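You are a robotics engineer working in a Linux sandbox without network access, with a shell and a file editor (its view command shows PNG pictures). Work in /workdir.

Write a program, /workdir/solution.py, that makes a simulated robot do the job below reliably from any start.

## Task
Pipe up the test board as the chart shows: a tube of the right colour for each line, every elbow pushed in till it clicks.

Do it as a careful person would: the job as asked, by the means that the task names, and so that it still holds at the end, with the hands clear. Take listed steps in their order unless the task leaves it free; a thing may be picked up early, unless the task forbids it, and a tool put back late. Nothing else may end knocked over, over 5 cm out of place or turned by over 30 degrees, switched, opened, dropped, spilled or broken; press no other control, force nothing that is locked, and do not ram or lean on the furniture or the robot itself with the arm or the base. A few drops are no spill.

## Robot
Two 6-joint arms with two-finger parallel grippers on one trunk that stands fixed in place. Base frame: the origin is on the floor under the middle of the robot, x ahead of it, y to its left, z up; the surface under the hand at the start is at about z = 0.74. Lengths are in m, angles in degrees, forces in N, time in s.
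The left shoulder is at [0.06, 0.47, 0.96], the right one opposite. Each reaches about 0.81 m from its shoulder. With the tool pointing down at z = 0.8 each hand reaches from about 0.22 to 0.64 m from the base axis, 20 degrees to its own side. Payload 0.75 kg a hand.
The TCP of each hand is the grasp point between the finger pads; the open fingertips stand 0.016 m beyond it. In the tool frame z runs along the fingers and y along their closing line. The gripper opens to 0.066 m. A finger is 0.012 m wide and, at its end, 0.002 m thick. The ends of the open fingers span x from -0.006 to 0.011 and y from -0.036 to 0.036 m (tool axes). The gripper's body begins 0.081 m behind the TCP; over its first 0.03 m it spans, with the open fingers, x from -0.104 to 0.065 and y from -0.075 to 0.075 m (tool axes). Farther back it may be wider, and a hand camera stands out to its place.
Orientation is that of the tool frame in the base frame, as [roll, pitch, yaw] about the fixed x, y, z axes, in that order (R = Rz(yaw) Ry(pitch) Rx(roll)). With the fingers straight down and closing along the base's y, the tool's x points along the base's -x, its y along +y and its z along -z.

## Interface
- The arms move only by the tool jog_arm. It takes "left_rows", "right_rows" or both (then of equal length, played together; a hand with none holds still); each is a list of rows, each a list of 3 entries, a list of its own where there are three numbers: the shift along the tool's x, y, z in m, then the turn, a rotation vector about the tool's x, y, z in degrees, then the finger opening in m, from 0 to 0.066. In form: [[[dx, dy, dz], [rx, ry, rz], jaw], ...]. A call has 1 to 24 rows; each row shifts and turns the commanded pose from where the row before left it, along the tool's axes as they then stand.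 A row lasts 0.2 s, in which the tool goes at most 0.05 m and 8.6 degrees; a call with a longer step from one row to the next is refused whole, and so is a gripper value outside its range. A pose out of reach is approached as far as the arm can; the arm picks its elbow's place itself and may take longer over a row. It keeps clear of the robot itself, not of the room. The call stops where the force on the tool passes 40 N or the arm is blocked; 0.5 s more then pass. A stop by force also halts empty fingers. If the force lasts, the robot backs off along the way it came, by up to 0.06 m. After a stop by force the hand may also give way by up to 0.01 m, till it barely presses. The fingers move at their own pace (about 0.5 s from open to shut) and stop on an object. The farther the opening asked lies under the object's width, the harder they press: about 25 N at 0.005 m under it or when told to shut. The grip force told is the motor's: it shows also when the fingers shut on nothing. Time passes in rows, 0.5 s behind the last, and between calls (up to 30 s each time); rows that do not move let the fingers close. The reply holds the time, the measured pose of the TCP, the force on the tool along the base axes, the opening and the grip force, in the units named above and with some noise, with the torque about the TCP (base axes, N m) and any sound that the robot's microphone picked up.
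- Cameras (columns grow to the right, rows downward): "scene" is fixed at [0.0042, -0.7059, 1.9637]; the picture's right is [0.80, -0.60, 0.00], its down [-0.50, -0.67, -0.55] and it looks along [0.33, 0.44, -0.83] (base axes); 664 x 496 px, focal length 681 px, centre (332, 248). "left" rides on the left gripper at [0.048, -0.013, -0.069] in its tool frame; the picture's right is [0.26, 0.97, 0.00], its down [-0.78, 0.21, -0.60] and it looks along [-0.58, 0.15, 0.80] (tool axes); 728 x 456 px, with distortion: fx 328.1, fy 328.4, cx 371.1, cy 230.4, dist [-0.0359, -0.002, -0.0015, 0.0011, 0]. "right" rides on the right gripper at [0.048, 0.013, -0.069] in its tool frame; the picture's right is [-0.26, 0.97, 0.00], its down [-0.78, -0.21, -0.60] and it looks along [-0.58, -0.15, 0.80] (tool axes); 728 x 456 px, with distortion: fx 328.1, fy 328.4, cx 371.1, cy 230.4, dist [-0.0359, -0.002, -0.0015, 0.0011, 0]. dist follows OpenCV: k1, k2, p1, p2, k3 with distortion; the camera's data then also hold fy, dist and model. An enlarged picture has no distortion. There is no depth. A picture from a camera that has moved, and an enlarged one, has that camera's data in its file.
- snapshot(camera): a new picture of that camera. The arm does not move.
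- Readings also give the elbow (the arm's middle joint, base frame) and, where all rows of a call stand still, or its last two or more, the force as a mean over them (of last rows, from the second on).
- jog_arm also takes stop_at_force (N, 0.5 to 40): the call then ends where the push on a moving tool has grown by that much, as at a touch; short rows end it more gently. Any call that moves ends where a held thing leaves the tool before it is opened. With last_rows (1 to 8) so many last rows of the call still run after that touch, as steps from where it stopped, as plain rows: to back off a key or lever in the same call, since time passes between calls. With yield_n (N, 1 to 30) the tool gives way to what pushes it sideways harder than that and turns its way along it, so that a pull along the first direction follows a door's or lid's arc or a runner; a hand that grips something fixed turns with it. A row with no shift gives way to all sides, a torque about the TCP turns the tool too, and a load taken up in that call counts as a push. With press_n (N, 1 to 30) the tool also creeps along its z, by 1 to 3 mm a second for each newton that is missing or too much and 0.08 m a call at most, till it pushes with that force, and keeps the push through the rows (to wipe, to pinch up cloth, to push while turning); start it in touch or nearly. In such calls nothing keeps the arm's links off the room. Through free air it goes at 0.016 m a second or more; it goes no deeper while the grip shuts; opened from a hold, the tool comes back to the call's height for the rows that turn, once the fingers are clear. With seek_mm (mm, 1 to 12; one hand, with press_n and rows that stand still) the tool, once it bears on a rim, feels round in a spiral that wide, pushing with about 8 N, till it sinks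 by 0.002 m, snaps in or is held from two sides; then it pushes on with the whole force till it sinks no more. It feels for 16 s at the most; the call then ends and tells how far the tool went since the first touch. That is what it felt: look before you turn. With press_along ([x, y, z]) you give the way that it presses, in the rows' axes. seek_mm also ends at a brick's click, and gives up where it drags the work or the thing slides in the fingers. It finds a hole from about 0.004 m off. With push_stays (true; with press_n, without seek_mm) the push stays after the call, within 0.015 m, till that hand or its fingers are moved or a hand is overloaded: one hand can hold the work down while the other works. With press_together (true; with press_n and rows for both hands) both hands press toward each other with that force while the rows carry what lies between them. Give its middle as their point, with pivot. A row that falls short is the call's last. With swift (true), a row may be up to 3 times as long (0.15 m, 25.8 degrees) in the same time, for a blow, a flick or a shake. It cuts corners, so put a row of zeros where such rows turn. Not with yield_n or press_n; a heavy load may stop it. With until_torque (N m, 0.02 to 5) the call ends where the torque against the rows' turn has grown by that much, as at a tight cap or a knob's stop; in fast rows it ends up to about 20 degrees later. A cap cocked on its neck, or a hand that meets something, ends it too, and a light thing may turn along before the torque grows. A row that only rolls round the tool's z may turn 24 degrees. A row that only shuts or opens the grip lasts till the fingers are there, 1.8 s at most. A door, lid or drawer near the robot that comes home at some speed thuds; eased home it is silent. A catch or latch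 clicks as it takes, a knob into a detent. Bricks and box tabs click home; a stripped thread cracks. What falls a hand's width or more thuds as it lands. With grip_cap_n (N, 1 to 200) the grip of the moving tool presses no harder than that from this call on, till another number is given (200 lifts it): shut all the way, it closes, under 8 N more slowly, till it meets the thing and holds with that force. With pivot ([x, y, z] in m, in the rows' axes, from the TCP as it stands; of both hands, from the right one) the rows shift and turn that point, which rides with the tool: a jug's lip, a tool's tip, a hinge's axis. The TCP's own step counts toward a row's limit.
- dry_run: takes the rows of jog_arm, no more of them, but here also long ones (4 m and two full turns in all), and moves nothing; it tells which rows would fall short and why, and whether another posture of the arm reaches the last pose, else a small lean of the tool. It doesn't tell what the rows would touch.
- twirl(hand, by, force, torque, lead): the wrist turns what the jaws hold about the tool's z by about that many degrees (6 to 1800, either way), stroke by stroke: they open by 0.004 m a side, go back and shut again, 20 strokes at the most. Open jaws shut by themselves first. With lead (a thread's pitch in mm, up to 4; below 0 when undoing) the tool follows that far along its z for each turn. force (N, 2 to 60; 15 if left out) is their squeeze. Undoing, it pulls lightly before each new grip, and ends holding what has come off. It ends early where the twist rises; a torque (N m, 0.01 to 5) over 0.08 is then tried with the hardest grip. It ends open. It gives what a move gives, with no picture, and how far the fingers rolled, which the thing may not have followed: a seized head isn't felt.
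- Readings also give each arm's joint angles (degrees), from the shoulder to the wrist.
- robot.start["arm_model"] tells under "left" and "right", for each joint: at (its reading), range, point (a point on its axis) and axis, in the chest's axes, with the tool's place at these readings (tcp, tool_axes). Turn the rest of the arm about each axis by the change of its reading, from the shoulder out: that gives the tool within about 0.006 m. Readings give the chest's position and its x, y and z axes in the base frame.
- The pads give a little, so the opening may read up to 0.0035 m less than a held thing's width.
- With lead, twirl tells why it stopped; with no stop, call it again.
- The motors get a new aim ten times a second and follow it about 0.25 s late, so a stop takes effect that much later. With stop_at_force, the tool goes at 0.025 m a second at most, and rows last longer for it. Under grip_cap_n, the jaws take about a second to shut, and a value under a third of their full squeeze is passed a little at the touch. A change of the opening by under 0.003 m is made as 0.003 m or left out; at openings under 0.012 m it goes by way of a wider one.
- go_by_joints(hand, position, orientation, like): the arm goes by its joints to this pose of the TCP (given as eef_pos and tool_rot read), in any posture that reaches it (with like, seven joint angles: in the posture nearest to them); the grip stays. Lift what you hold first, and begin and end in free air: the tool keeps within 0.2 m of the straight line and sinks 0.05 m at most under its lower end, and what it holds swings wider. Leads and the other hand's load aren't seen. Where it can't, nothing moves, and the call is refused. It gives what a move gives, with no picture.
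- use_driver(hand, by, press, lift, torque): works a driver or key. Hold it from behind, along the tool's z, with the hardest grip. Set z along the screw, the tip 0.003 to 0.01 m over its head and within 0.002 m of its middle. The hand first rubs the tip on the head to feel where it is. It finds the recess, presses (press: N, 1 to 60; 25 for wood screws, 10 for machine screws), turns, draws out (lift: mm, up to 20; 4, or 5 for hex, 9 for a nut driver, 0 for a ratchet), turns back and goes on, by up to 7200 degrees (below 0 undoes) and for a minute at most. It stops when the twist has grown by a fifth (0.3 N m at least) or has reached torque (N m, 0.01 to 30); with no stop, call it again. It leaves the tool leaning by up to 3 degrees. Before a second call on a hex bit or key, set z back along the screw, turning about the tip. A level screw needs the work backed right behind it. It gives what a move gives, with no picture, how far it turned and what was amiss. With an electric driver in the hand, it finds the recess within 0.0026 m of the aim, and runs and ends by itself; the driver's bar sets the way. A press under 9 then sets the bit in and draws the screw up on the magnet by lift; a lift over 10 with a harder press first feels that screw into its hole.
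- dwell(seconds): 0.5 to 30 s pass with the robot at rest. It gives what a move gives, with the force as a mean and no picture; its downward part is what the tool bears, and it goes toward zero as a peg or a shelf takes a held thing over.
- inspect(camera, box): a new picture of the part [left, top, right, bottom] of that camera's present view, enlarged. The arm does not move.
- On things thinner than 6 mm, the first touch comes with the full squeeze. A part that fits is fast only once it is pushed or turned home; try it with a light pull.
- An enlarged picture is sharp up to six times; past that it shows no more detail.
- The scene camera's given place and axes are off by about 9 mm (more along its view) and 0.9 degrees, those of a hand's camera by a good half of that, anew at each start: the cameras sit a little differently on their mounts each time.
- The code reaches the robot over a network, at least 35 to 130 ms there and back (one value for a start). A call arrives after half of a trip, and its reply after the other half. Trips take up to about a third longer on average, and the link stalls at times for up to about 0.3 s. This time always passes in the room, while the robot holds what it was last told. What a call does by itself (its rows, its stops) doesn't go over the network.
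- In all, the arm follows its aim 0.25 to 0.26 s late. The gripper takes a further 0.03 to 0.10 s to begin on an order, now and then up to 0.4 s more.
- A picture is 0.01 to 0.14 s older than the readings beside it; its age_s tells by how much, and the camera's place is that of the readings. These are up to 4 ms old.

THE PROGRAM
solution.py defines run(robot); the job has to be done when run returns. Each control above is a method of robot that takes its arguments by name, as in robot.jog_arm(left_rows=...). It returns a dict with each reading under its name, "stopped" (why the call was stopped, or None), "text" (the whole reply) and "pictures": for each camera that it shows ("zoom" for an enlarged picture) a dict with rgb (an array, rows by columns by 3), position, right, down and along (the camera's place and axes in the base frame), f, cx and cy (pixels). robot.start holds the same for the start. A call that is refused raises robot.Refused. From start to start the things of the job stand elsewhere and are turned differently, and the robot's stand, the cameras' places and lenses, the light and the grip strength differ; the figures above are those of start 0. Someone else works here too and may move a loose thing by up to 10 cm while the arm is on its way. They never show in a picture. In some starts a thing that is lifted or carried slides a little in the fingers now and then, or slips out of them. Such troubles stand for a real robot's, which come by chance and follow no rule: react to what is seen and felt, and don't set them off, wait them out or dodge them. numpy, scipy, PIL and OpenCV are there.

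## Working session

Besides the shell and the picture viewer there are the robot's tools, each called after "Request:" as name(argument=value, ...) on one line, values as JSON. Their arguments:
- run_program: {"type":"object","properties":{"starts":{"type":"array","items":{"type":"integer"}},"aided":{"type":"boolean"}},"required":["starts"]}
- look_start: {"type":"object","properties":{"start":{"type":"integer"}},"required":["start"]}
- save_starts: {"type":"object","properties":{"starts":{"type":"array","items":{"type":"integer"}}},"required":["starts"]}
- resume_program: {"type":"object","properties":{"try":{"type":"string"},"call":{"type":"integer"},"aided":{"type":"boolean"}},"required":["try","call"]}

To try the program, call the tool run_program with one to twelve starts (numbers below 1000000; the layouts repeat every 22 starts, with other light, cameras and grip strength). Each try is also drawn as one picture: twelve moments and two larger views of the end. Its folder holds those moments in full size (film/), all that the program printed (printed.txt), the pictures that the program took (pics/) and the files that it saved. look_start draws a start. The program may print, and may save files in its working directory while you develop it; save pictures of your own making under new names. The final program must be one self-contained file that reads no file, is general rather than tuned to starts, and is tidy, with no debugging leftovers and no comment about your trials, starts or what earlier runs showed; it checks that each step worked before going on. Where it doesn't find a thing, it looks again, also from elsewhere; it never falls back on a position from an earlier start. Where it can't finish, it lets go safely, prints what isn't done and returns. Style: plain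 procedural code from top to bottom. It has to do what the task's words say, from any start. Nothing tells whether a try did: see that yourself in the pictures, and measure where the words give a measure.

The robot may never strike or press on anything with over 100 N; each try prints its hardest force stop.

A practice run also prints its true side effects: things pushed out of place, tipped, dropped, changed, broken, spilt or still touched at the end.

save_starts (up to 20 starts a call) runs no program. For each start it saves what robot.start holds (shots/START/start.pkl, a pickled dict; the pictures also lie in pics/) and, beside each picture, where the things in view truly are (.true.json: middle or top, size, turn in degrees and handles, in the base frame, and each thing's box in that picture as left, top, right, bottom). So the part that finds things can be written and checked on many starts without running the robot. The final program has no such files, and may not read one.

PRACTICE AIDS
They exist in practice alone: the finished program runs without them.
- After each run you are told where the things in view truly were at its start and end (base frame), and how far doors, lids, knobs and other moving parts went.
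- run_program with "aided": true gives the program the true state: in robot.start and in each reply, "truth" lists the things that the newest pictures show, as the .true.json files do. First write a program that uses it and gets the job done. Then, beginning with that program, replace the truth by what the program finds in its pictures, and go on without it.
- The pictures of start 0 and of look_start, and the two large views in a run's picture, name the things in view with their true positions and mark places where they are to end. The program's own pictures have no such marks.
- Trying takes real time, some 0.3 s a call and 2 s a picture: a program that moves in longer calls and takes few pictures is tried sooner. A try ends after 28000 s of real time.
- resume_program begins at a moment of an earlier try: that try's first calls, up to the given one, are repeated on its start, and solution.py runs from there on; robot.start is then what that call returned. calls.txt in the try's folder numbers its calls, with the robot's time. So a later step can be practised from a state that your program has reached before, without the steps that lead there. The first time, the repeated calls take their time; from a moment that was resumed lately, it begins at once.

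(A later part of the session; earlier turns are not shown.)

```bash
cd /workdir; cat src/e_elbow.py src/f_table.py src/f_z_chart.py
```

```text
# ---------------------------------------------------------------- seeing elbows

# A pixel's tint is its greenness and its yellowness. For each colour, the straight borders in that
# plane: weights of the two and an offset, scaled to give about 1 on the pure colour.
COLOURS = {"red": [(-4.6, 0, -0.15)], "yellow": [(5.2, 2.3, -0.62), (-7, 7, -0.3)],
           "green": [(3.4, 0, -0.33), (5, -5, 0.5)], "blue": [(0, -2.6, 0)]}
# An elbow's frame has z along the stem and x along the arm. Its parts: axis, from, to, radius.
PLASTIC = [(2, -0.0057, 0.0166, 0.0065), (2, -0.007, 0.017, 0.0053), (0, 0, 0.0165, 0.0055)]
STEEL = [(2, 0.017, 0.0292, 0.003), (2, 0.029, 0.030, 0.0024), (0, 0.0165, 0.019, 0.0048)]
COLOURED = [(2, -0.0063, 0.0165, 0.0062), (0, 0, 0.0163, 0.0053), (0, 0.019, 0.026, 0.002)]
STEM_TIP = np.array([0, 0, 0.030])
BULK = np.array([0.0032, 0, 0.004])  # the middle of its plastic
SEATED = 0.0134  # how far the stem goes into a port


def seat_of(port):
    """Where the origin of an elbow is that sits in a port."""
    return mouth(port) + (STEM_TIP[2] - SEATED) * UP


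def softened(view):
    return cv2.GaussianBlur(view.rgb.astype(np.float32), (0, 0), 0.7)


def colour_strength(view, colour):
    red, green, blue = cv2.split(softened(view))
    bright = np.maximum(np.maximum(np.maximum(red, green), blue) + 20, 50 if colour == "green" else 80)
    greenness, yellowness = (green - 0.59 * red - 0.41 * blue) / bright, (0.5 * (red + green) - blue) / bright
    return np.min([a * greenness + b * yellowness + c for a, b, c in COLOURS[colour]], axis=0)


def stands_out(strength, least):
    """Where a colour is strong, up to the middle of its blurred edges."""
    low, high = cv2.erode(strength, np.ones((7, 7))), cv2.dilate(strength, np.ones((7, 7)))
    return (low > 0.7 * least) & (high > least) | (strength > np.clip((low + high) / 2, least, 0.7))


def has_colour(view, colour):
    """Where a picture has a colour, with the gleams and shades between such parts."""
    strength, size = colour_strength(view, colour), 2 * int(view.focal[0] / 90) + 1
    mask = stands_out(strength, 0.46)
    return mask | (cv2.morphologyEx(np.uint8(mask), cv2.MORPH_CLOSE, np.ones((size, size))) > 0) & (strength > 0.2)


def depth_in(mask):
    """For each pixel, how far it lies inside a mask; negative outside."""
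    mask = cv2.morphologyEx(mask.astype(np.uint8), cv2.MORPH_CLOSE, np.ones((3, 3)))
    return cv2.distanceTransform(mask, cv2.DIST_L2, 5) - cv2.distanceTransform(1 - mask, cv2.DIST_L2, 5)


def sample(image, pixels):
    spots = np.float32(pixels).reshape(-1, 2)
    rows = len(spots) // 1000 + 1
    spots = np.resize(spots, (rows, 1000, 2))
    values = cv2.remap(image, spots, None, cv2.INTER_LINEAR, borderMode=cv2.BORDER_REPLICATE)
    return values.reshape(rows * 1000, -1)[:pixels.size // 2].reshape(pixels.shape[:-1] + image.shape[2:])


def pixel_size(view, points):
    return place(inverse(view.pose), points)[..., 2] / view.focal[0]


def ray_gaps(view, elbows, directions, parts):
    """By how much each ray of a view misses the parts of the elbow(s); negative if it hits."""
    eye = np.float32(place(inverse(elbows), view.pose[:3, 3]))[..., None]
    ray = np.float32(np.swapaxes(elbows[..., :3, :3], -1, -2)) @ np.float32(directions.T)
    gaps = []
    for axis, low, high, radius in parts:
        (o, p, q), (a, b, c) = ([v[..., (axis + k) % 3, :] for k in range(3)] for v in (eye, ray))
        across = np.sqrt(b * b + c * c) + 1e-6
        side = np.abs(p * c - q * b) / across
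        end = (np.abs(o - a * (p * b + q * c) / across ** 2 - (low + high) / 2) - (high - low) / 2) * across
        squash = np.abs(a) + 0.02
        cap = np.maximum(end, 0) / squash
        rim = np.sqrt(cap * cap + side * side) + 1e-9
        gaps.append(np.maximum((rim - radius) * rim / np.sqrt((cap / squash) ** 2 + side * side + 1e-18),
                               np.minimum(end - squash * radius, 0) - np.maximum(rim - radius, 0)))
    return np.min(gaps, axis=0)


def improve(poses, errors, slack, stiffness, expected=None):
    """One robust Gauss-Newton step for each pose; `stiffness` damps it, and ties it to a pose expected."""
    probes = np.vstack([np.zeros(6), np.diag([0.01] * 3 + [0.0001] * 3)])
    error = errors(poses[:, None] @ nudge(probes))
    slope = (error[:, 1:] - error[:, :1]) / probes[1:].sum(axis=1)[:, None]
    weighted = slope / (1 + (error[:, :1] / slack) ** 2)
    away = inverse(poses if expected is None else expected) @ poses
    away, stiffness = np.hstack([rotvec(away[:, :3, :3]), away[:, :3, 3]]), np.repeat(stiffness, 3)
    step = np.linalg.solve(weighted @ np.swapaxes(slope, 1, 2) + np.diag(stiffness),
                           -weighted @ error[:, 0, :, None] - (stiffness * away)[..., None])[..., 0]
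    cost = np.log1p((error[:, 0] / slack) ** 2).sum(axis=1) + away ** 2 @ stiffness / slack ** 2
    return poses @ nudge(step), cost


def match_elbow(views, colour, guesses, expected=None, stiffness=(8, 1e5)):
    """Of many guesses at an elbow's pose, the one that grows into the best match with the pictures."""
    middle = place(guesses, BULK).mean(axis=0)
    disc = np.mgrid[-0.024:0.024:0.0018, -0.024:0.024:0.0018].reshape(2, -1).T
    disc = disc[length(disc) < 0.024]
    patches = []
    for view in views:
        scale = pixel_size(view, middle)
        pixels = project(view, middle) + disc / scale
        pixels = pixels[in_picture(view, pixels)]
        eye, directions = view.pose[:3, 3], rays(view, pixels)
        gaps = -scale * sample(depth_in(has_colour(view, colour)), pixels)
        weight = np.where(sample(softened(view), pixels).max(axis=-1) > 64, 1, 0.3 * (expected is None))
        weight[is_hidden(eye, eye + length(middle - eye) * directions, view.fingers)] = 0
        patches.append((view, directions, gaps, np.where(gaps < 0, 1, weight)))

    for blur, keep in zip([0.003] * 4 + [0.002] * 2 + [0.0012] * 3, (96, 48, 24, 16, 12, 8, 6, 4, 1)):
        def errors(poses):
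            return np.concatenate([
                weight * (np.tanh(ray_gaps(view, poses, directions, COLOURED) / blur) - np.tanh(gaps / blur))
                for view, directions, gaps, weight in patches], axis=-1)
        guesses, cost = improve(guesses, errors, 1.0, stiffness, expected)
        guesses = guesses[np.argsort(cost)[:keep]]
    return guesses[0]


def skin(parts):
    """Points all over the parts' round faces."""
    angle = np.arange(0, 360, 10) * DEG
    return np.concatenate([np.roll(np.column_stack([np.full(36, at), radius * np.cos(angle), radius * np.sin(angle)]), axis, axis=1)
                           for axis, low, high, radius in parts for at in np.linspace(low, high, int((high - low) / 0.001) + 1)])


def find_edges(view, elbow, colour, reach):
    """Rays through the picture's edges near the outline of an elbow, and the share of it that shows."""
    points = np.vstack([skin(PLASTIC), skin(STEEL)])
    pixels = project(view, place(elbow, points))
    gap, right, down = (ray_gaps(view, elbow, rays(view, pixels + step), PLASTIC + STEEL) for step in ((0, 0), (1, 0), (0, 1)))
    outer = (gap > -0.00004) & in_picture(view, pixels, 2)
    outer[outer] = ~is_hidden(view.pose[:3, 3], place(elbow, points[outer]), view.fingers)
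    plastic = (np.arange(len(points)) < len(skin(PLASTIC)))[outer]
    normals = unit(np.column_stack([right - gap, down - gap])[outer]) / pixel_size(view, elbow[:3, 3])
    offsets = np.linspace(-reach, reach, 25)

    def profile(image, shift):
        return sample(image, pixels[outer][:, None] + (offsets + shift)[:, None] * normals[:, None])

    image, mask = cv2.GaussianBlur(view.rgb.astype(np.float32), (0, 0), 0.8), np.float32(has_colour(view, colour))
    contrast = length(profile(image, 0.0002) - profile(image, -0.0002))
    inside = np.maximum(profile(mask, -0.001), profile(mask, -0.002))
    contrast *= np.where(plastic[:, None], inside * (1 - profile(mask, 0.0005)), 1 - inside)
    best = (contrast * np.exp(-0.5 * (offsets / reach) ** 2)).argmax(axis=1)
    found = (contrast.max(axis=1) > 12) & (best > 0) & (best < 24)
    return rays(view, (pixels[outer] + offsets[best, None] * normals)[found]), found.mean() if len(found) else 0


def sharpen_elbow(views, colour, elbow, expected=None):
    """An elbow's pose fitted to the edges in the pictures, and the share of its outline that fits."""
    for reach in (0.002, 0.0015, 0.001, 0.0007):
        edges = [find_edges(view, elbow, colour, reach) for view in views]

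        def errors(poses):
            return np.concatenate([ray_gaps(view, poses, directions, PLASTIC + STEEL)
                                   for view, (directions, _) in zip(views, edges)], axis=-1)
        for _ in range(3):
            elbow = improve(elbow[None], errors, reach / 4, (1e-5, 0.05), expected)[0][0]
    return elbow, np.mean([share for _, share in edges]) * np.mean(np.abs(errors(elbow)) < 0.0004)


def any_way_round(middle):
    """Guesses at the pose of an elbow of which only the place is known."""
    rot = Rotation.random(200, random_state=0).as_matrix()
    return frame(rot, middle - rot @ BULK)


# ---------------------------------------------------------------- finding the tubes on the table

def table_points(area, step):
    """Points all over an area of the table: a hand's side, or the part round the board."""
    if area == "board":
        return lattice(world.board[:3, 3] - PORT_HEIGHT * UP, (0.25, 0.33, 0), step).reshape(-1, 3)
    return lattice(np.array([0.48, -0.02 - 0.28 * SIDE[area], TABLE_Z]), (0.27, 0.25, 0), step).reshape(-1, 3)


def unhidden(view):
    """The pixels of a hand's picture that its own open fingers leave free."""
    mask = np.ones(view.rgb.shape[:2], np.uint8)
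    balls = hand_balls(view.hand, JAW_OPEN)[:FINGER_BALLS]
    middles = place(view.pose @ inverse(world.mount[view.hand]), balls[:, :3])
    for pixel, radius in zip(project(view, middles), (balls[:, 3] + 0.003) / pixel_size(view, middles)):
        cv2.circle(mask, pixel.astype(int).tolist(), int(radius), 0, -1)
    return mask


def look_over(hand, points, count, distance=0.34, facing=UP):
    """Pictures that between them show each point of a surface from several directions."""
    draw, lens = world.dice.uniform, world.lens[hand]
    aims = points[world.dice.integers(len(points), size=2000)]
    poses = aim_camera(hand, aims, distance * draw(0.9, 1.15, 2000), draw(0, 55 + 50 * (1 - facing[2]), 2000) * DEG,
                       outward(hand, points.mean(axis=0)) + draw(-90, 90, 2000) * DEG, draw(-np.pi, np.pi, 2000), 0.4)
    q, margin = solve_joints(hand, poses)
    q = q[(margin > 8 * DEG) & (poses[:, 2, 3] > 0.92)][:500]
    q = q[gaps_at({hand: q}) > 0.03]
    cameras = camera_at(hand, q)
    pixels, sights = project(lens, points, cameras), points - cameras[:, None, :3, 3]
    worth = (in_picture(lens, pixels, 8) * sample(unhidden(lens), pixels)
             * np.clip(2 + 5 * (-unit(sights) @ facing - 0.9), 0, 1) * np.clip(3.5 - 2 * length(sights) / distance, 0, 1))
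    seen, novelty, chosen = np.zeros(len(points)), np.ones(worth.shape), []
    for _ in range(count):
        n = np.argmax((worth * novelty) @ 0.55 ** seen)
        seen += worth[n] * novelty[n]
        novelty = np.minimum(novelty, 1 - worth[n] * np.maximum(0, 1 - angle_between(sights, sights[n]) / (25 * DEG)))
        chosen.append(q[n])
    views = []
    set_jaw(hand, JAW_OPEN)
    while chosen:
        if go({hand: chosen.pop(int(np.argmin(length(np.array(chosen) - joints(hand)))))}):
            views.append(snapshot(hand))
    return views


def evidence(views, maps, points, prior=0.7):
    """The mean, over the views that show each point, of what their maps hold there."""
    total, count = 0, 0
    for view, image in zip(views, maps):
        pixels = project(view, points)
        values = sample(image, pixels) * in_picture(view, pixels)[..., None]
        total, count = total + values[..., 1:], count + values[..., :1]
    return total / (count + prior), count[..., 0]


def stack_maps(view, layers):
    """Maps for `evidence`: where the picture counts, and the layers there."""
    return np.float32(np.dstack([np.ones(view.rgb.shape[:2])] + layers) * unhidden(view)[..., None])


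def colour_maps(views, colour):
    """For each view, how much each pixel looks like the middle of a tube, and of an elbow."""
    maps = []
    for view in views:
        pixels = np.dstack(np.meshgrid(*[np.linspace(0, size - 1, 16) for size in view.rgb.shape[1::-1]]))
        sights = rays(view, pixels)
        scale = (view.pose[2, 3] - TABLE_Z) / np.maximum(-sights[:, 2], 0.3) * (sights @ view.pose[:3, 2]) / view.focal[0]
        strength = colour_strength(view, colour)
        strength -= np.maximum(cv2.morphologyEx(strength, cv2.MORPH_OPEN, np.ones((41, 41))), -0.1)
        depth = depth_in(stands_out(strength, 0.3)) * cv2.resize(scale.reshape(16, 16), view.rgb.shape[1::-1])
        maps.append(stack_maps(view, [cv2.GaussianBlur(np.clip((depth + 0.003) / 0.005, 0, 1), (0, 0), 0.7),
                                      np.clip((depth - 0.0028) / 0.003, 0, 1) * (depth < 0.012)]))
        if colour == "blue":
            valve = cv2.convexHull(np.int32(project(view, place(world.board, BLUE_VALVE)).clip(-9999, 9999)))
            cv2.fillConvexPoly(maps[-1], valve, (0.3, 0.27, 0))
    return maps


def find_elbows(views, maps, ground, top):
    """Middles of the coloured lumps that the views show over the points `ground`, up to a height."""
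    ground = ground[room_distance(ground + (top - 0.015) * UP) > 0.003]
    near = np.any([evidence(views, maps, ground + z * UP)[0][..., 1] > 0.15 for z in np.arange(0.008, top, 0.012)], axis=0)
    points = (ground[near][:, None] + lattice((top / 2 + 0.002) * UP, (0.001, 0.001, top / 2 - 0.002), 0.002).reshape(-1, 3)).reshape(-1, 3)
    elbows, maps = [], [image.copy() for image in maps]
    while len(points):
        score = evidence(views, maps, points)[0][:, 1]
        if score.max() < 0.3:
            break
        gaps = length(points - points[score.argmax()])
        elbows.append(np.average(points, axis=0, weights=(gaps < 0.01) * np.maximum(score - 0.6 * score.max(), 0)))
        for view, image in zip(views, maps):
            cv2.circle(image, project(view, elbows[-1]).astype(int).tolist(),
                       int(0.016 / max(pixel_size(view, elbows[-1]), 1e-4)), (0.5, 0, 0), -1)
        points = points[score > 0.25]
    return np.array(elbows).reshape(-1, 3)


STEP, STUB = 0.005, 0.02


def first_in_cell(states, size):
    """Which of the states are the first in their cell of a grid."""
    return np.sort(np.unique(np.floor(states / size) @ 331.0 ** np.arange(states.shape[1]), return_index=True)[1])


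def trace(views, maps, start, ends):
    """For each of `ends`, the best line of the tube's colour to it from `start`, with its score."""
    heads = unit(lattice(0, (4, 4, 4), 1).reshape(-1, 3) + 0.01)
    lines, scores = (start + STUB * heads)[:, None], np.zeros(len(heads))
    bends = np.array([[0, 0]] + [[bend * np.cos(a), bend * np.sin(a)] for bend, count in ((0.16, 6), (0.4, 8), (0.8, 8), (1.5, 8))
                                 for a in np.arange(count) * 2 * np.pi / count])
    best = [(-np.inf, None)] * len(ends)
    for count in range(1, 50):
        aside = unit(np.cross(heads, UP + 0.001))
        onward = unit(heads[:, None] + bends @ np.stack([aside, np.cross(aside, heads)], axis=1))
        points = lines[:, -1:] + STEP * onward
        again = (length(points[:, :, None] - lines[:, None, :-3]) < 0.004).any(axis=2)
        total = (scores[:, None] + evidence(views, maps, points)[0] @ [1, -0.5] - 0.7 - 0.3 * length(bends) ** 1.3 - 0.7 * again
                 - 300 * np.maximum(0, TABLE_Z - points[..., 2])).ravel()
        order, states = np.argsort(-total), np.concatenate([points, 0.005 * onward], axis=2).reshape(-1, 6)
        order = order[first_in_cell(states[order], 0.0028)]
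        leaders = first_in_cell(states[order], 0.008)[:90]
        order = order[np.union1d(leaders, np.arange(min(50, len(order))))]
        lines = np.concatenate([lines[order // len(bends)], points.reshape(-1, 1, 3)[order]], axis=1)
        heads, scores = onward.reshape(-1, 3)[order], total[order]
        for n, end in enumerate(ends):
            arrived = (scores - 300 * np.maximum(0, length(lines[:, -1] + STUB * heads - end) - 0.007)
                       - 120 * np.abs(STUB + count * STEP + length(lines[:, -1] - end) - TUBE_LENGTH))
            if arrived.max() > best[n][0]:
                best[n] = arrived.max(), np.vstack([start, lines[arrived.argmax()], end])
    return best


def find_tubes(views, ground, top):
    """The tubes that the views show: colour, middle line from elbow to elbow, and the ports they sit in."""
    tubes = []
    for colour in COLOURS:
        maps = colour_maps(views, colour)
        lines = [set(line.ports) for line in world.lines if line.colour == colour]
        ends = [(elbow, set()) for elbow in find_elbows(views, maps, ground, top)]
        for port in sorted(world.filled & set().union(*lines)):
            ends = [end for end in ends if end[1] or length(end[0] - seat_of(port)) > 0.015]
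            if length(ground - seat_of(port)).min() < top:
                ends.append((seat_of(port) - BULK[2] * UP, {port}))
        found, points = [], np.array([point for point, _ in ends])
        for a, (start, first) in enumerate(ends):
            for b, (score, line) in enumerate(trace(views, maps, start, points)):
                ports = first | ends[b][1]
                fits = not ports or any(ports == line_ports & world.filled for line_ports in lines)
                if a != b and fits and score > -14 - 6 * len(ports) and (len(ports) == 2 or not first):
                    found.append((score + 100 * (len(ports) == 2), a, b, Record(colour=colour, line=line, score=score, ports=ports)))
        used, taken = set(), np.zeros((1, 3))
        for _, a, b, tube in sorted(found, key=lambda entry: -entry[0]):
            if not used & {a, b} and np.mean(length(tube.line[:, None] - taken).min(axis=1) < 0.005) < 0.4:
                used, taken = used | {a, b}, np.vstack([taken, tube.line])
                tubes.append(tube)
    return tubes


# ---------------------------------------------------------------- reading the chart

CHART_POINTS = 1.17 * PORT_POINTS  # the chart is an enlarged plan of the board


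def chart_pose(spots):
    """The plane of a chart that stands at x, y from the board and is turned by z."""
    foot = frame(turn(2, spots[..., 2]), spots * [1, 1, 0] - PORT_HEIGHT * UP)
    return world.board @ foot @ frame(turn(0, 60 * DEG)) @ frame(origin=(0, 0.161, 0))


def find_chart(views, spot):
    """Where the chart stands, and the share of its circles that the views show there."""
    plane, maps = chart_pose(spot) @ np.diag([1.4, 1.4, 1.4, 1]), []
    for view in views:
        blank = np.ones(view.rgb.shape[:2], np.uint8)
        pixels = project(view, place(plane, find_rings(view, plane, 0.25, 0.14, -1)))
        blank[tuple(pixels[in_picture(view, pixels)].round().astype(int).T[::-1])] = 0
        maps.append(cv2.distanceTransform(blank, cv2.DIST_L2, 5))
    for half, step, blur in (((0.18, 0.09, 0.12), 0.008, 9), ((0.012,) * 3, 0.002, 4)):
        spots = spot + lattice(0, half, step).reshape(-1, 3) * [1, 1, 4]
        near = [stack_maps(view, [np.exp(-(image / blur) ** 2)]) for view, image in zip(views, maps)]
        score = evidence(views, near, place(chart_pose(spots), CHART_POINTS), 0.3)[0].mean(axis=(1, 2))
        spot = spots[score.argmax()]
    return spot, score.max()


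def line_costs(toll, cells):
    """For each two cells of a grid, the least toll of a line with few corners that joins them."""
    steps = [step for step in itertools.product((-1, 0, 1), repeat=2) if any(step)]
    cost = np.full((len(steps), len(cells)) + toll.shape, 1e4, np.float32)
    cost[:, np.arange(len(cells)), cells[:, 0], cells[:, 1]] = 0
    for _ in range(sum(toll.shape)):
        turned = cost.min(axis=0) + 3
        for n, step in enumerate(steps):
            onward = np.roll(np.minimum(cost[n], turned), step, axis=(1, 2)) + np.float32(np.hypot(*step) * toll)
            cost[n] = np.minimum(cost[n], onward)
    return cost.min(axis=0)[:, cells[:, 0], cells[:, 1]]


def read_lines(views, chart):
    """The lines of the chart: colour and the two ports of each."""
    grid, lines = lattice(0, (0.16, 0.12, 0), 0.002)[:, :, 0], []
    gaps = length(grid - CHART_POINTS[:, None, None])
    maps = [stack_maps(view, [np.clip(colour_strength(view, colour) / 0.4, 0, 1) for colour in COLOURS]) for view in views]
    paints = np.clip(2 * evidence(views, maps, place(chart, grid), 0.1)[0] - 0.4, 0, 1)
    leaving = np.array([paints[(gap > 0.008) & (gap < 0.013)].sum(axis=0) for gap in gaps])
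    for number, colour in enumerate(COLOURS):
        ends = np.nonzero((leaving.argmax(axis=1) == number) & (leaving.max(axis=1) > 0.6))[0]
        if 0 < len(ends) <= 8 and len(ends) % 2 == 0:
            toll = 0.01 + (gaps[ends].min(axis=0) > 0.009) * (3 - paints[..., number] - 2 * paints.max(axis=2))
            costs = line_costs(toll, np.array([np.unravel_index(gaps[n].argmin(), toll.shape) for n in ends]))
            pairings = np.array(list(itertools.permutations(range(len(ends))))).reshape(-1, len(ends) // 2, 2)
            total = costs[pairings[..., 0], pairings[..., 1]].sum(axis=1)
            note(colour, np.unique(total.round(1))[:3], np.sort(leaving)[:, -1].min(), np.sort(leaving)[:, -2].max())
            lines += [Record(colour=colour, put_down=0, ports=[list(PORTS)[ends[n]] for n in pair]) for pair in pairings[total.argmin()]]
    return lines


def read_chart():
    """Find the chart and read it, from more sides if it does not show every port on one line."""
    spot = np.array([0, 0.2, 0])
    for hand in 2 * HANDS[::-1]:
        park(OTHER[hand])
        chart = chart_pose(spot)
        views = look_over(hand, place(chart, lattice(0, (0.22, 0.12, 0), 0.04).reshape(-1, 3)), 5, 0.38, chart[:3, 2])
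        found, share = find_chart(views, spot)
        if share > 0.5:
            spot, lines = found, read_lines(views, chart_pose(found))
            if sorted(port for line in lines for port in line.ports) == sorted(PORTS):
                world.chart = chart_pose(spot), (-0.21, -0.17, -0.3), (0.225, 0.15, 0)
                return lines
    raise Setback("the chart could not be read")
```

```bash
cd /workdir; cat src/g_take.py
```

```text
# ---------------------------------------------------------------- taking an elbow in the air

WIDTH = {"body": 0.013, "stem": 0.006, "tube": 0.004}
GRIPPED = {"body": np.zeros(3), "stem": np.array([0, 0, 0.028])}  # where the fingers close, in an elbow's frame
CORE = np.array([(0, 0, z) for z in (-4, 5, 13, 19, 24, 29)] + [(9, 0, 0), (16, 0, 0)]) / 1000
HANGING = 0.21  # how far under one outlet the tube's other elbow hangs
AROUND = np.vstack([np.zeros(3), np.eye(3), -np.eye(3)])


def pause(seconds):
    take_readings(world.robot.dwell(seconds=seconds))


def body_grasps(leans):
    """Tool poses, in an elbow's frame, that hold its body and leave the stem on the camera's side."""
    rot = turn(1, leans) @ turn(2, np.where(leans > 0, np.pi, 0))
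    return frame(rot, -0.007 * rot[..., 2])


def stem_grasps():
    """Tool poses, in an elbow's frame, that hold its stem, and how much less good each one is."""
    slants, bearings, rolls = (v.ravel() * DEG for v in np.meshgrid([20, 40, 60, 75], np.arange(0, 360, 30), [180, 0]))
    rot = turn(2, bearings) @ turn(1, np.pi + slants) @ turn(2, rolls)
    return (frame(rot, GRIPPED["stem"] - (0.013 - 0.003 * np.sin(slants))[:, None] * rot[..., 2]),
            np.abs(slants - 40 * DEG) + (slants > 70 * DEG) + 0.6 * (rolls == 0) + 3 * np.maximum(0, -rot[:, 0, 2]))


def backed_off(pose, distance):
    return shifted(pose, -np.asarray(distance)[..., None] * pose[..., :3, 2])


def hand_at(hand, poses, jaw):
    balls = hand_balls(hand, jaw)
    return place(poses, balls[:, :3]), balls[:, 3]


def clash_costs(taker, poses, jaw):
    """How close the hand, at these poses and on its way in, comes to the other hand as it is now."""
    other = hand_at(OTHER[taker], tool(OTHER[taker]), opening(OTHER[taker]))
    near, far = (ball_gaps(hand_at(taker, backed_off(poses, back), jaw), other) for back in (0, 0.05))
    bodies = ball_gaps(*[[part[..., FINGER_BALLS:, :], radii[FINGER_BALLS:]] for part, radii in (hand_at(taker, poses, jaw), other)])
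    return np.where((near > 0.0025) & (np.minimum(far, bodies) > 0.012), 150 * np.maximum(0, 0.008 - near), np.inf)


def view_postures(hand, points, distance, eyes_before=(), dip=15, fixed={}):
    """Postures from which a camera sees points, about `dip` degrees below it and from a new side."""
    draw, grip, middle = world.dice.uniform, world.grip[hand], points.mean(axis=0)
    poses = aim_camera(hand, middle, distance * draw(0.85, 1.15, 5000), draw(10, 105, 5000) * DEG,
                       outward(hand, middle) + draw(-100, 100, 5000) * DEG, draw(-np.pi, np.pi, 5000),
                       draw(0.25, 0.45, (5000, 1)), draw(-0.65, 0.65, (5000, 1)) if grip else 0)
    poses = poses[np.isfinite(posture_cost(hand, poses)[1])]
    eyes = (poses @ world.mount[hand])[:, :3, 3]
    own = hand_balls(hand, opening(hand))[:FINGER_BALLS]
    if grip:
        own = np.vstack([own, np.column_stack([place(grip.elbow, CORE), np.full(len(CORE), 0.007)])])
    other = arm_balls(OTHER[hand], fixed.get(OTHER[hand], joints(OTHER[hand])))
    hidden = is_hidden(eyes, points, (place(poses, own[:, :3]), own[:, 3] + 0.002)) | is_hidden(eyes, points, other)
    costs = 3 * (np.arcsin(unit(eyes - middle)[:, 2]) - dip * DEG) ** 2 + 4 * hidden.mean(axis=1)
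    for eye_before in eyes_before:
        costs += 3 * np.maximum(0, np.abs(unit(middle - eyes) @ unit(middle - eye_before)) - 0.65)
    return best_postures({hand: poses}, costs + restlessness(len(costs)), 0.025, fixed)


def look_at(hand, points, distance, eyes_before=(), dip=15):
    go_to_first(view_postures(hand, points, distance, eyes_before, dip), "look at the elbow")


def restlessness(count):
    """Chance costs that grow with each mishap, so that a step is not tried the same way again."""
    return world.dice.uniform(0, 0.05 + min(world.mishaps, 3), count)


def eye(hand):
    return camera_at(hand, joints(hand))[:3, 3]


def thickness(views, colour, points):
    """For each view, how deep the points lie within what has that colour."""
    depths = []
    for view in views:
        pixels = project(view, points)
        depth = sample(depth_in(has_colour(view, colour)), pixels) * pixel_size(view, points)
        depths.append(np.where(in_picture(view, pixels), depth, -0.01))
    return np.array(depths)


def lattice(middle, half, step):
    return middle + np.stack(np.meshgrid(*[np.arange(-h, h + step / 2, step) for h in half], indexing="ij"), axis=-1)


def find_bulk(views, colour, points):
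    """The middle of the elbow that the views show among the points, if they do show one."""
    depths = thickness(views, colour, points)
    score = np.sort(np.minimum(depths, 0.016 - depths), axis=0)[max(0, len(views) - 3)]
    if score.max() < 0.0035:
        return None
    return points[(score > 0.003) & (length(points - points[score.argmax()]) < 0.018)].mean(axis=0)


def wait_till_still(hand, colour, point):
    """Wait till a hanging elbow has stopped swinging."""
    for _ in range(6):
        views = []
        for _ in range(3):
            views.append(close_up(hand, point, 0.06) or snapshot(hand))
            time.sleep(0.15)
        scale = pixel_size(views[0], point)
        depths = [depth_in(has_colour(view, colour)) * scale for view in views]
        thick = (depths[0] > 0.002) & (depths[0] < 0.007)
        swing = max(np.percentile(np.abs(depth - depths[0])[thick], 85) for depth in depths[1:]) if thick.any() else 0
        note("swing", swing)
        if swing < 0.001:
            return
        pause(np.clip(swing * 2000, 3, 15))


def find_elbow(hand, middle, reach, dip=15):
    """The pose of the elbow that is within `reach` of `middle`, and points of the tube near it."""
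    points = lattice(middle, (reach,) * 3, 0.003).reshape(-1, 3)
    colour, views, details, spot = world.colour, [], [], None
    set_jaw(hand, JAW_OPEN)
    for count in range(7):
        aims, distance = (middle + 0.6 * reach * AROUND, 0.27) if spot is None else (spot + 0.02 * AROUND, 0.18)
        look_at(hand, aims, distance, [view.pose[:3, 3] for view in views[-2:]], dip)
        if not views:
            wait_till_still(hand, colour, middle)
        views.append(snapshot(hand))
        spot = find_bulk(views[-4:], colour, points) if count else None
        details.append(spot is not None and close_up(hand, spot, 0.04) or views[-1])
        if spot is not None and count > 1:
            elbow, share = sharpen_elbow(details[-3:], colour, match_elbow(details[-3:], colour, any_way_round(spot)))
            note("hanging", 0, share, elbow[:3, 3], "stem", elbow[:3, 2], "arm", elbow[:3, 0], views=details[-3:], elbow=elbow)
            if share > 0.76 - 0.04 * count:
                around = lattice(spot + [0, 0, 0.02], (0.06, 0.06, 0.07), 0.0025).reshape(-1, 3)
                around = around[length(around - place(elbow, BULK)) > 0.022]
                return elbow, around[thickness(views[-3:], colour, around).min(axis=0) > 0]
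    note("LOST", views=views, elbow=frame(origin=middle))
    raise Setback("the elbow was not found")


def arrange(taker, shown, elbows, show_costs, grasps, grasp_costs, jaw, upward=3):
    """Choose among poses of the holding hand, each with the elbow's pose, and among grasps for the other."""
    holder = OTHER[taker]
    held, held_cost = posture_cost(holder, shown)
    held_cost = show_costs + np.where(show_costs < 0, 0, held_cost + 0.15 * length(held - joints(holder)))
    usable = np.nonzero(np.isfinite(held_cost))[0]
    usable = usable[(load_slack({holder: held[usable]}, [holder]) > -lenience()) | (show_costs[usable] < 0)]
    poses = elbows[usable, None] @ grasps
    (at, at_cost), (before, before_cost) = posture_cost(taker, poses), posture_cost(taker, backed_off(poses, 0.05))
    cost = grasp_costs + restlessness(len(grasps)) + at_cost + before_cost + upward * np.maximum(0, poses[..., 2, 2]) + held_cost[usable, None]
    order = np.argsort(cost, axis=None)[:min(np.isfinite(cost).sum(), 3000)]
    for first in range(0, len(order), 100):
        m, g = np.unravel_index(order[first:first + 100], cost.shape)
        near, far = ({holder: held[usable[m]], taker: q[m, g]} for q in (at, before))
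        bodies = [(middles[:, FINGER_BALLS:], radii[FINGER_BALLS:]) for middles, radii in (arm_balls(hand, near[hand]) for hand in HANDS)]
        free = ((gaps_at(near, {taker: jaw}) > 0.0025) & (gaps_at(far, {taker: jaw}) > 0.012) & (ball_gaps(*bodies) > 0.012)
                & (np.minimum(*[room_gaps(balls) for balls in bodies]) > 0.04) & (load_slack(far, [taker]) > -lenience()))
        if free.any():
            n = free.argmax()
            note("arranged", usable[m[n]], g[n], cost[m[n], g[n]], "taker z", poses[m[n], g[n], :3, 2], "holder z", shown[usable[m[n]], :3, 2])
            return usable[m[n]], grasps[g[n]]
    raise Setback("no way to take the elbow was found")


def meeting_points(count, low=False):
    """Places over the board where both hands can work on an elbow; low ones for a hanging end."""
    if world.anchor is not None:
        return world.anchor + world.dice.uniform([-0.13, -0.13, 0.07], [0.06, 0.13, 0.18], (count, 3))
    return world.dice.uniform([0.34, -0.09, 1.07], [0.47, 0.09, 1.17], (count, 3)) - 0.18 * low * UP


def tube_costs(hand, grasps, jaw, seen, source):
    """How much the tube is in each grasp's way, given points on it and where it comes from, in the elbow's frame."""
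    seen, chord = seen[::len(seen) // 150 + 1], np.linspace(0, source, 16)
    chord = chord[length(chord) > 0.07]
    tube = np.vstack([seen, chord, source]), np.concatenate([np.zeros(len(seen)), np.full(len(chord), 0.02), [0]])
    gaps = np.min([ball_gaps(hand_at(hand, backed_off(grasps, back), jaw), tube) for back in (0, 0.015, 0.03, 0.05)], axis=0)
    return 300 * np.maximum(0, 0.007 - gaps)


def refit(views, expected):
    """The pose of an elbow that is about as expected, and the share of its outline that fits."""
    views = [view for view in views if view]
    if not views:
        return expected, 0
    fit = sharpen_elbow(views, world.colour, expected, expected)
    if fit[1] < 0.8:
        guesses = expected @ nudge(world.dice.normal(0, [0.15] * 3 + [0.003] * 3, (30, 6)))
        match = match_elbow(views, world.colour, guesses, expected, (60, 3e5))
        fit = max(fit, sharpen_elbow(views, world.colour, match, expected), key=lambda fit: fit[1])
    note("refit", fit[1], "shift", (inverse(expected) @ fit[0])[:3, 3] * 1000, "turn", rotvec(expected[:3, :3].T @ fit[0][:3, :3]) / DEG, views=views, elbow=fit[0])
    return fit


def squared_up(kind, elbow):
    """An elbow's pose in the tool's frame once the closing fingers have turned and centred it."""
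    closing = np.eye(3)[1]
    across = elbow[:3, 1] * np.sign(elbow[1, 1]) if kind == "body" else unit(closing - elbow[1, 2] * elbow[:3, 2])
    rot = Rotation.from_rotvec(unit(np.cross(across, closing)) * angle_between(across, closing)).as_matrix() @ elbow[:3, :3]
    return frame(rot, place(elbow, GRIPPED[kind]) * [1, 0, 1] - rot @ GRIPPED[kind])


def held_elbow(hand):
    return tool(hand) @ world.grip[hand].elbow


def hold(hand, kind, elbow):
    world.grip[hand] = Record(kind=kind, elbow=elbow, outlet=place(elbow, OUTLET), way=elbow[:3, 0], spent=0)


def holders():
    return [hand for hand in HANDS if world.grip[hand]]


def let_go(hand, back=0.05):
    """Open a hand and draw it back along its fingers."""
    if world.grip[hand]:
        world.grip[hand], world.hanging = None, -HANGING * UP
    set_jaw(hand, min(opening(hand) + 0.014, JAW_OPEN))
    for distance in (back, 0.6 * back, 0.3 * back):
        path = straight(hand, backed_off(tool(hand), distance))
        if path is not None:
            return follow({hand: path}, stride=0.02)


def check_grips():
    for hand in holders():
        if opening(hand) < WIDTH[world.grip[hand].kind] - 0.0032:
            world.strayed |= holders() == [hand]
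            let_go(hand)
            raise Setback(f"the tube slipped out of the {hand} hand")


def views_of_held(holder):
    return [close_up(hand, place(held_elbow(holder), [0, 0, 0.012]), 0.03) for hand in HANDS]


def see_held(holder, views):
    """Measure anew how the elbow sits in a hand."""
    check_grips()
    grip = world.grip[holder]
    elbow, share = refit(views, tool(holder) @ squared_up(grip.kind, grip.elbow))
    if share < 0.3:
        raise Setback("the elbow is not in the fingers as it should be")
    hold(holder, grip.kind, inverse(tool(holder)) @ elbow)


def close_on(taker, elbow, grasp, kind):
    """Go in from where the hand waits, look once more, and close on the elbow."""
    waiting, spot = tool(taker), place(elbow, GRIPPED[kind])
    glide(taker, backed_off(elbow @ grasp, 0.013), stride=0.015)
    seen, share = refit([close_up(taker, place(elbow, [0, 0, 0.012]), 0.035)], elbow)
    shift, sight = place(seen, GRIPPED[kind]) - spot, unit(spot - eye(taker))
    note("last", share, "along", shift @ sight * 1000, "across", length(np.cross(shift, sight)) * 1000, kind)
    shift -= 0.6 * sight * (shift @ sight)
    if share < 0.4 or length(shift) > 0.008:
        glide(taker, waiting, stride=0.015)
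        raise Setback("the elbow is not where it was")
    elbow = shifted(elbow, shift)
    glide(taker, elbow @ grasp, stride=0.008)
    settle(taker, elbow @ grasp, 0.0013, 3)
    note("settled", misfit(tool(taker), elbow @ grasp)[0])
    expected = squared_up(kind, inverse(tool(taker)) @ elbow)
    set_jaw(taker, 0)
    note("opening", opening(taker))
    if not -0.0028 < opening(taker) - WIDTH[kind] < 0.0012:
        let_go(taker)
        raise Setback("the fingers missed the elbow")
    hold(taker, kind, expected)


def take_standing(hand, elbow, tube):
    """Take an elbow that stands in a hole by its body, given points on its tube."""
    grasps, jaw = body_grasps(np.array([-50, -40, -30, -20, -10, 10, 20, 30, 40, 50]) * DEG), WIDTH["body"] + 0.014
    grasps = np.concatenate([grasps, grasps @ frame(turn(2, np.pi))])
    poses = elbow @ grasps
    q, costs = posture_cost(hand, poses)
    costs += (posture_cost(hand, backed_off(poses, 0.05))[1] + 300 * np.maximum(0, 0.008 - room_gaps(arm_balls(hand, q, jaw)))
              + (np.arange(20) >= 10) + 2 * np.abs(grasps[:, 0, 2] - 0.4) + restlessness(20))
    if len(tube):
        costs += 300 * np.maximum(0, 0.003 - ball_gaps(hand_at(hand, poses, jaw), (tube, np.zeros(len(tube)))))
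    set_jaw(hand, jaw)
    choice = go_to_first(best_postures({hand: backed_off(poses, 0.05)}, costs), "the standing elbow")
    close_on(hand, elbow, grasps[choice], "body")


def free_end(holder, hangs):
    """The middle and the reach of the space in which a free end of the held tube must be."""
    grip = world.grip[holder]
    if hangs:
        return outlet(holder, joints(holder)) + world.hanging, 0.085
    return place(tool(holder), 0.35 * grip.stub + 0.65 * grip.outlet) - 0.012 * UP, grip.spent + 0.025


def take_free_end(taker, kind, grasps, costs, hangs):
    """Take the elbow that hangs from the other hand, or else the one that sticks out of it."""
    holder, jaw = OTHER[taker], WIDTH[kind] + 0.022
    for _ in range(5):
        check_grips()
        elbow, tube = find_elbow(taker, *free_end(holder, hangs))
        now = tool(holder)
        if hangs:
            world.hanging = elbow[:3, 3] - outlet(holder, joints(holder))
        in_way = tube_costs(taker, grasps, jaw, place(inverse(elbow), tube), place(inverse(elbow), outlet(holder, joints(holder))))
        in_way += clash_costs(taker, elbow @ grasps, jaw)
        swivel, lean = turn(2, world.dice.uniform(-np.pi, np.pi, 2000)), world.dice.normal(0, [0.4, 0.4, 0], (2000, 3))
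        spots = meeting_points(2000, hangs)
        swivel[0], lean[0], spots[0] = np.eye(3), 0, elbow[:3, 3]
        turned = swivel @ Rotation.from_rotvec(lean).as_matrix()
        carried = swivel if hangs else turned
        shown = frame(turned @ now[:3, :3], spots - carried @ (elbow[:3, 3] - now[:3, 3]))
        elbows = frame(carried @ elbow[:3, :3], spots)
        choice, grasp = arrange(taker, shown, elbows, np.append(-1.5, length(lean[1:])), grasps, costs + in_way, jaw,
                                0.5 if hangs else 3)
        if choice == 0:
            set_jaw(taker, jaw)
            travel(taker, backed_off(elbow @ grasp, 0.05))
            return close_on(taker, elbow, grasp, kind)
        make_room(taker)
        travel(holder, shown[choice], stride=0.02)
        if hangs:
            world.hanging = elbows[choice, :3, 3] - outlet(holder, joints(holder))
    raise Setback("the elbow does not hang as needed")


def take_over(taker, kind, grasps, costs):
    """Take the elbow out of the other hand."""
    holder, jaw = OTHER[taker], WIDTH[kind] + 0.018
    set_jaw(taker, jaw)
    look_at(taker, place(held_elbow(holder), CORE), 0.17, [eye(holder)])
    see_held(holder, views_of_held(holder))
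    elbows = frame(Rotation.random(6000, random_state=world.dice).as_matrix(), meeting_points(6000))
    shown = elbows @ inverse(world.grip[holder].elbow)
    toward = -UP if world.anchor is None else unit(world.anchor - elbows[:, :3, 3])
    costs = costs + clash_costs(taker, held_elbow(holder) @ grasps, jaw)
    choice, grasp = arrange(taker, shown, elbows, 1 - np.sum(elbows[:, :3, 0] * toward, axis=1), grasps, costs, jaw)
    waiting = backed_off(elbows[choice] @ grasp, 0.05)
    if not go({holder: solve_joints(holder, shown[choice])[0], taker: solve_joints(taker, waiting)[0]}, stride=0.03):
        make_room(taker)
        travel(holder, shown[choice], stride=0.03)
        travel(taker, waiting)
    see_held(holder, views_of_held(holder))
    close_on(taker, held_elbow(holder), grasp, kind)
    let_go(holder)
```

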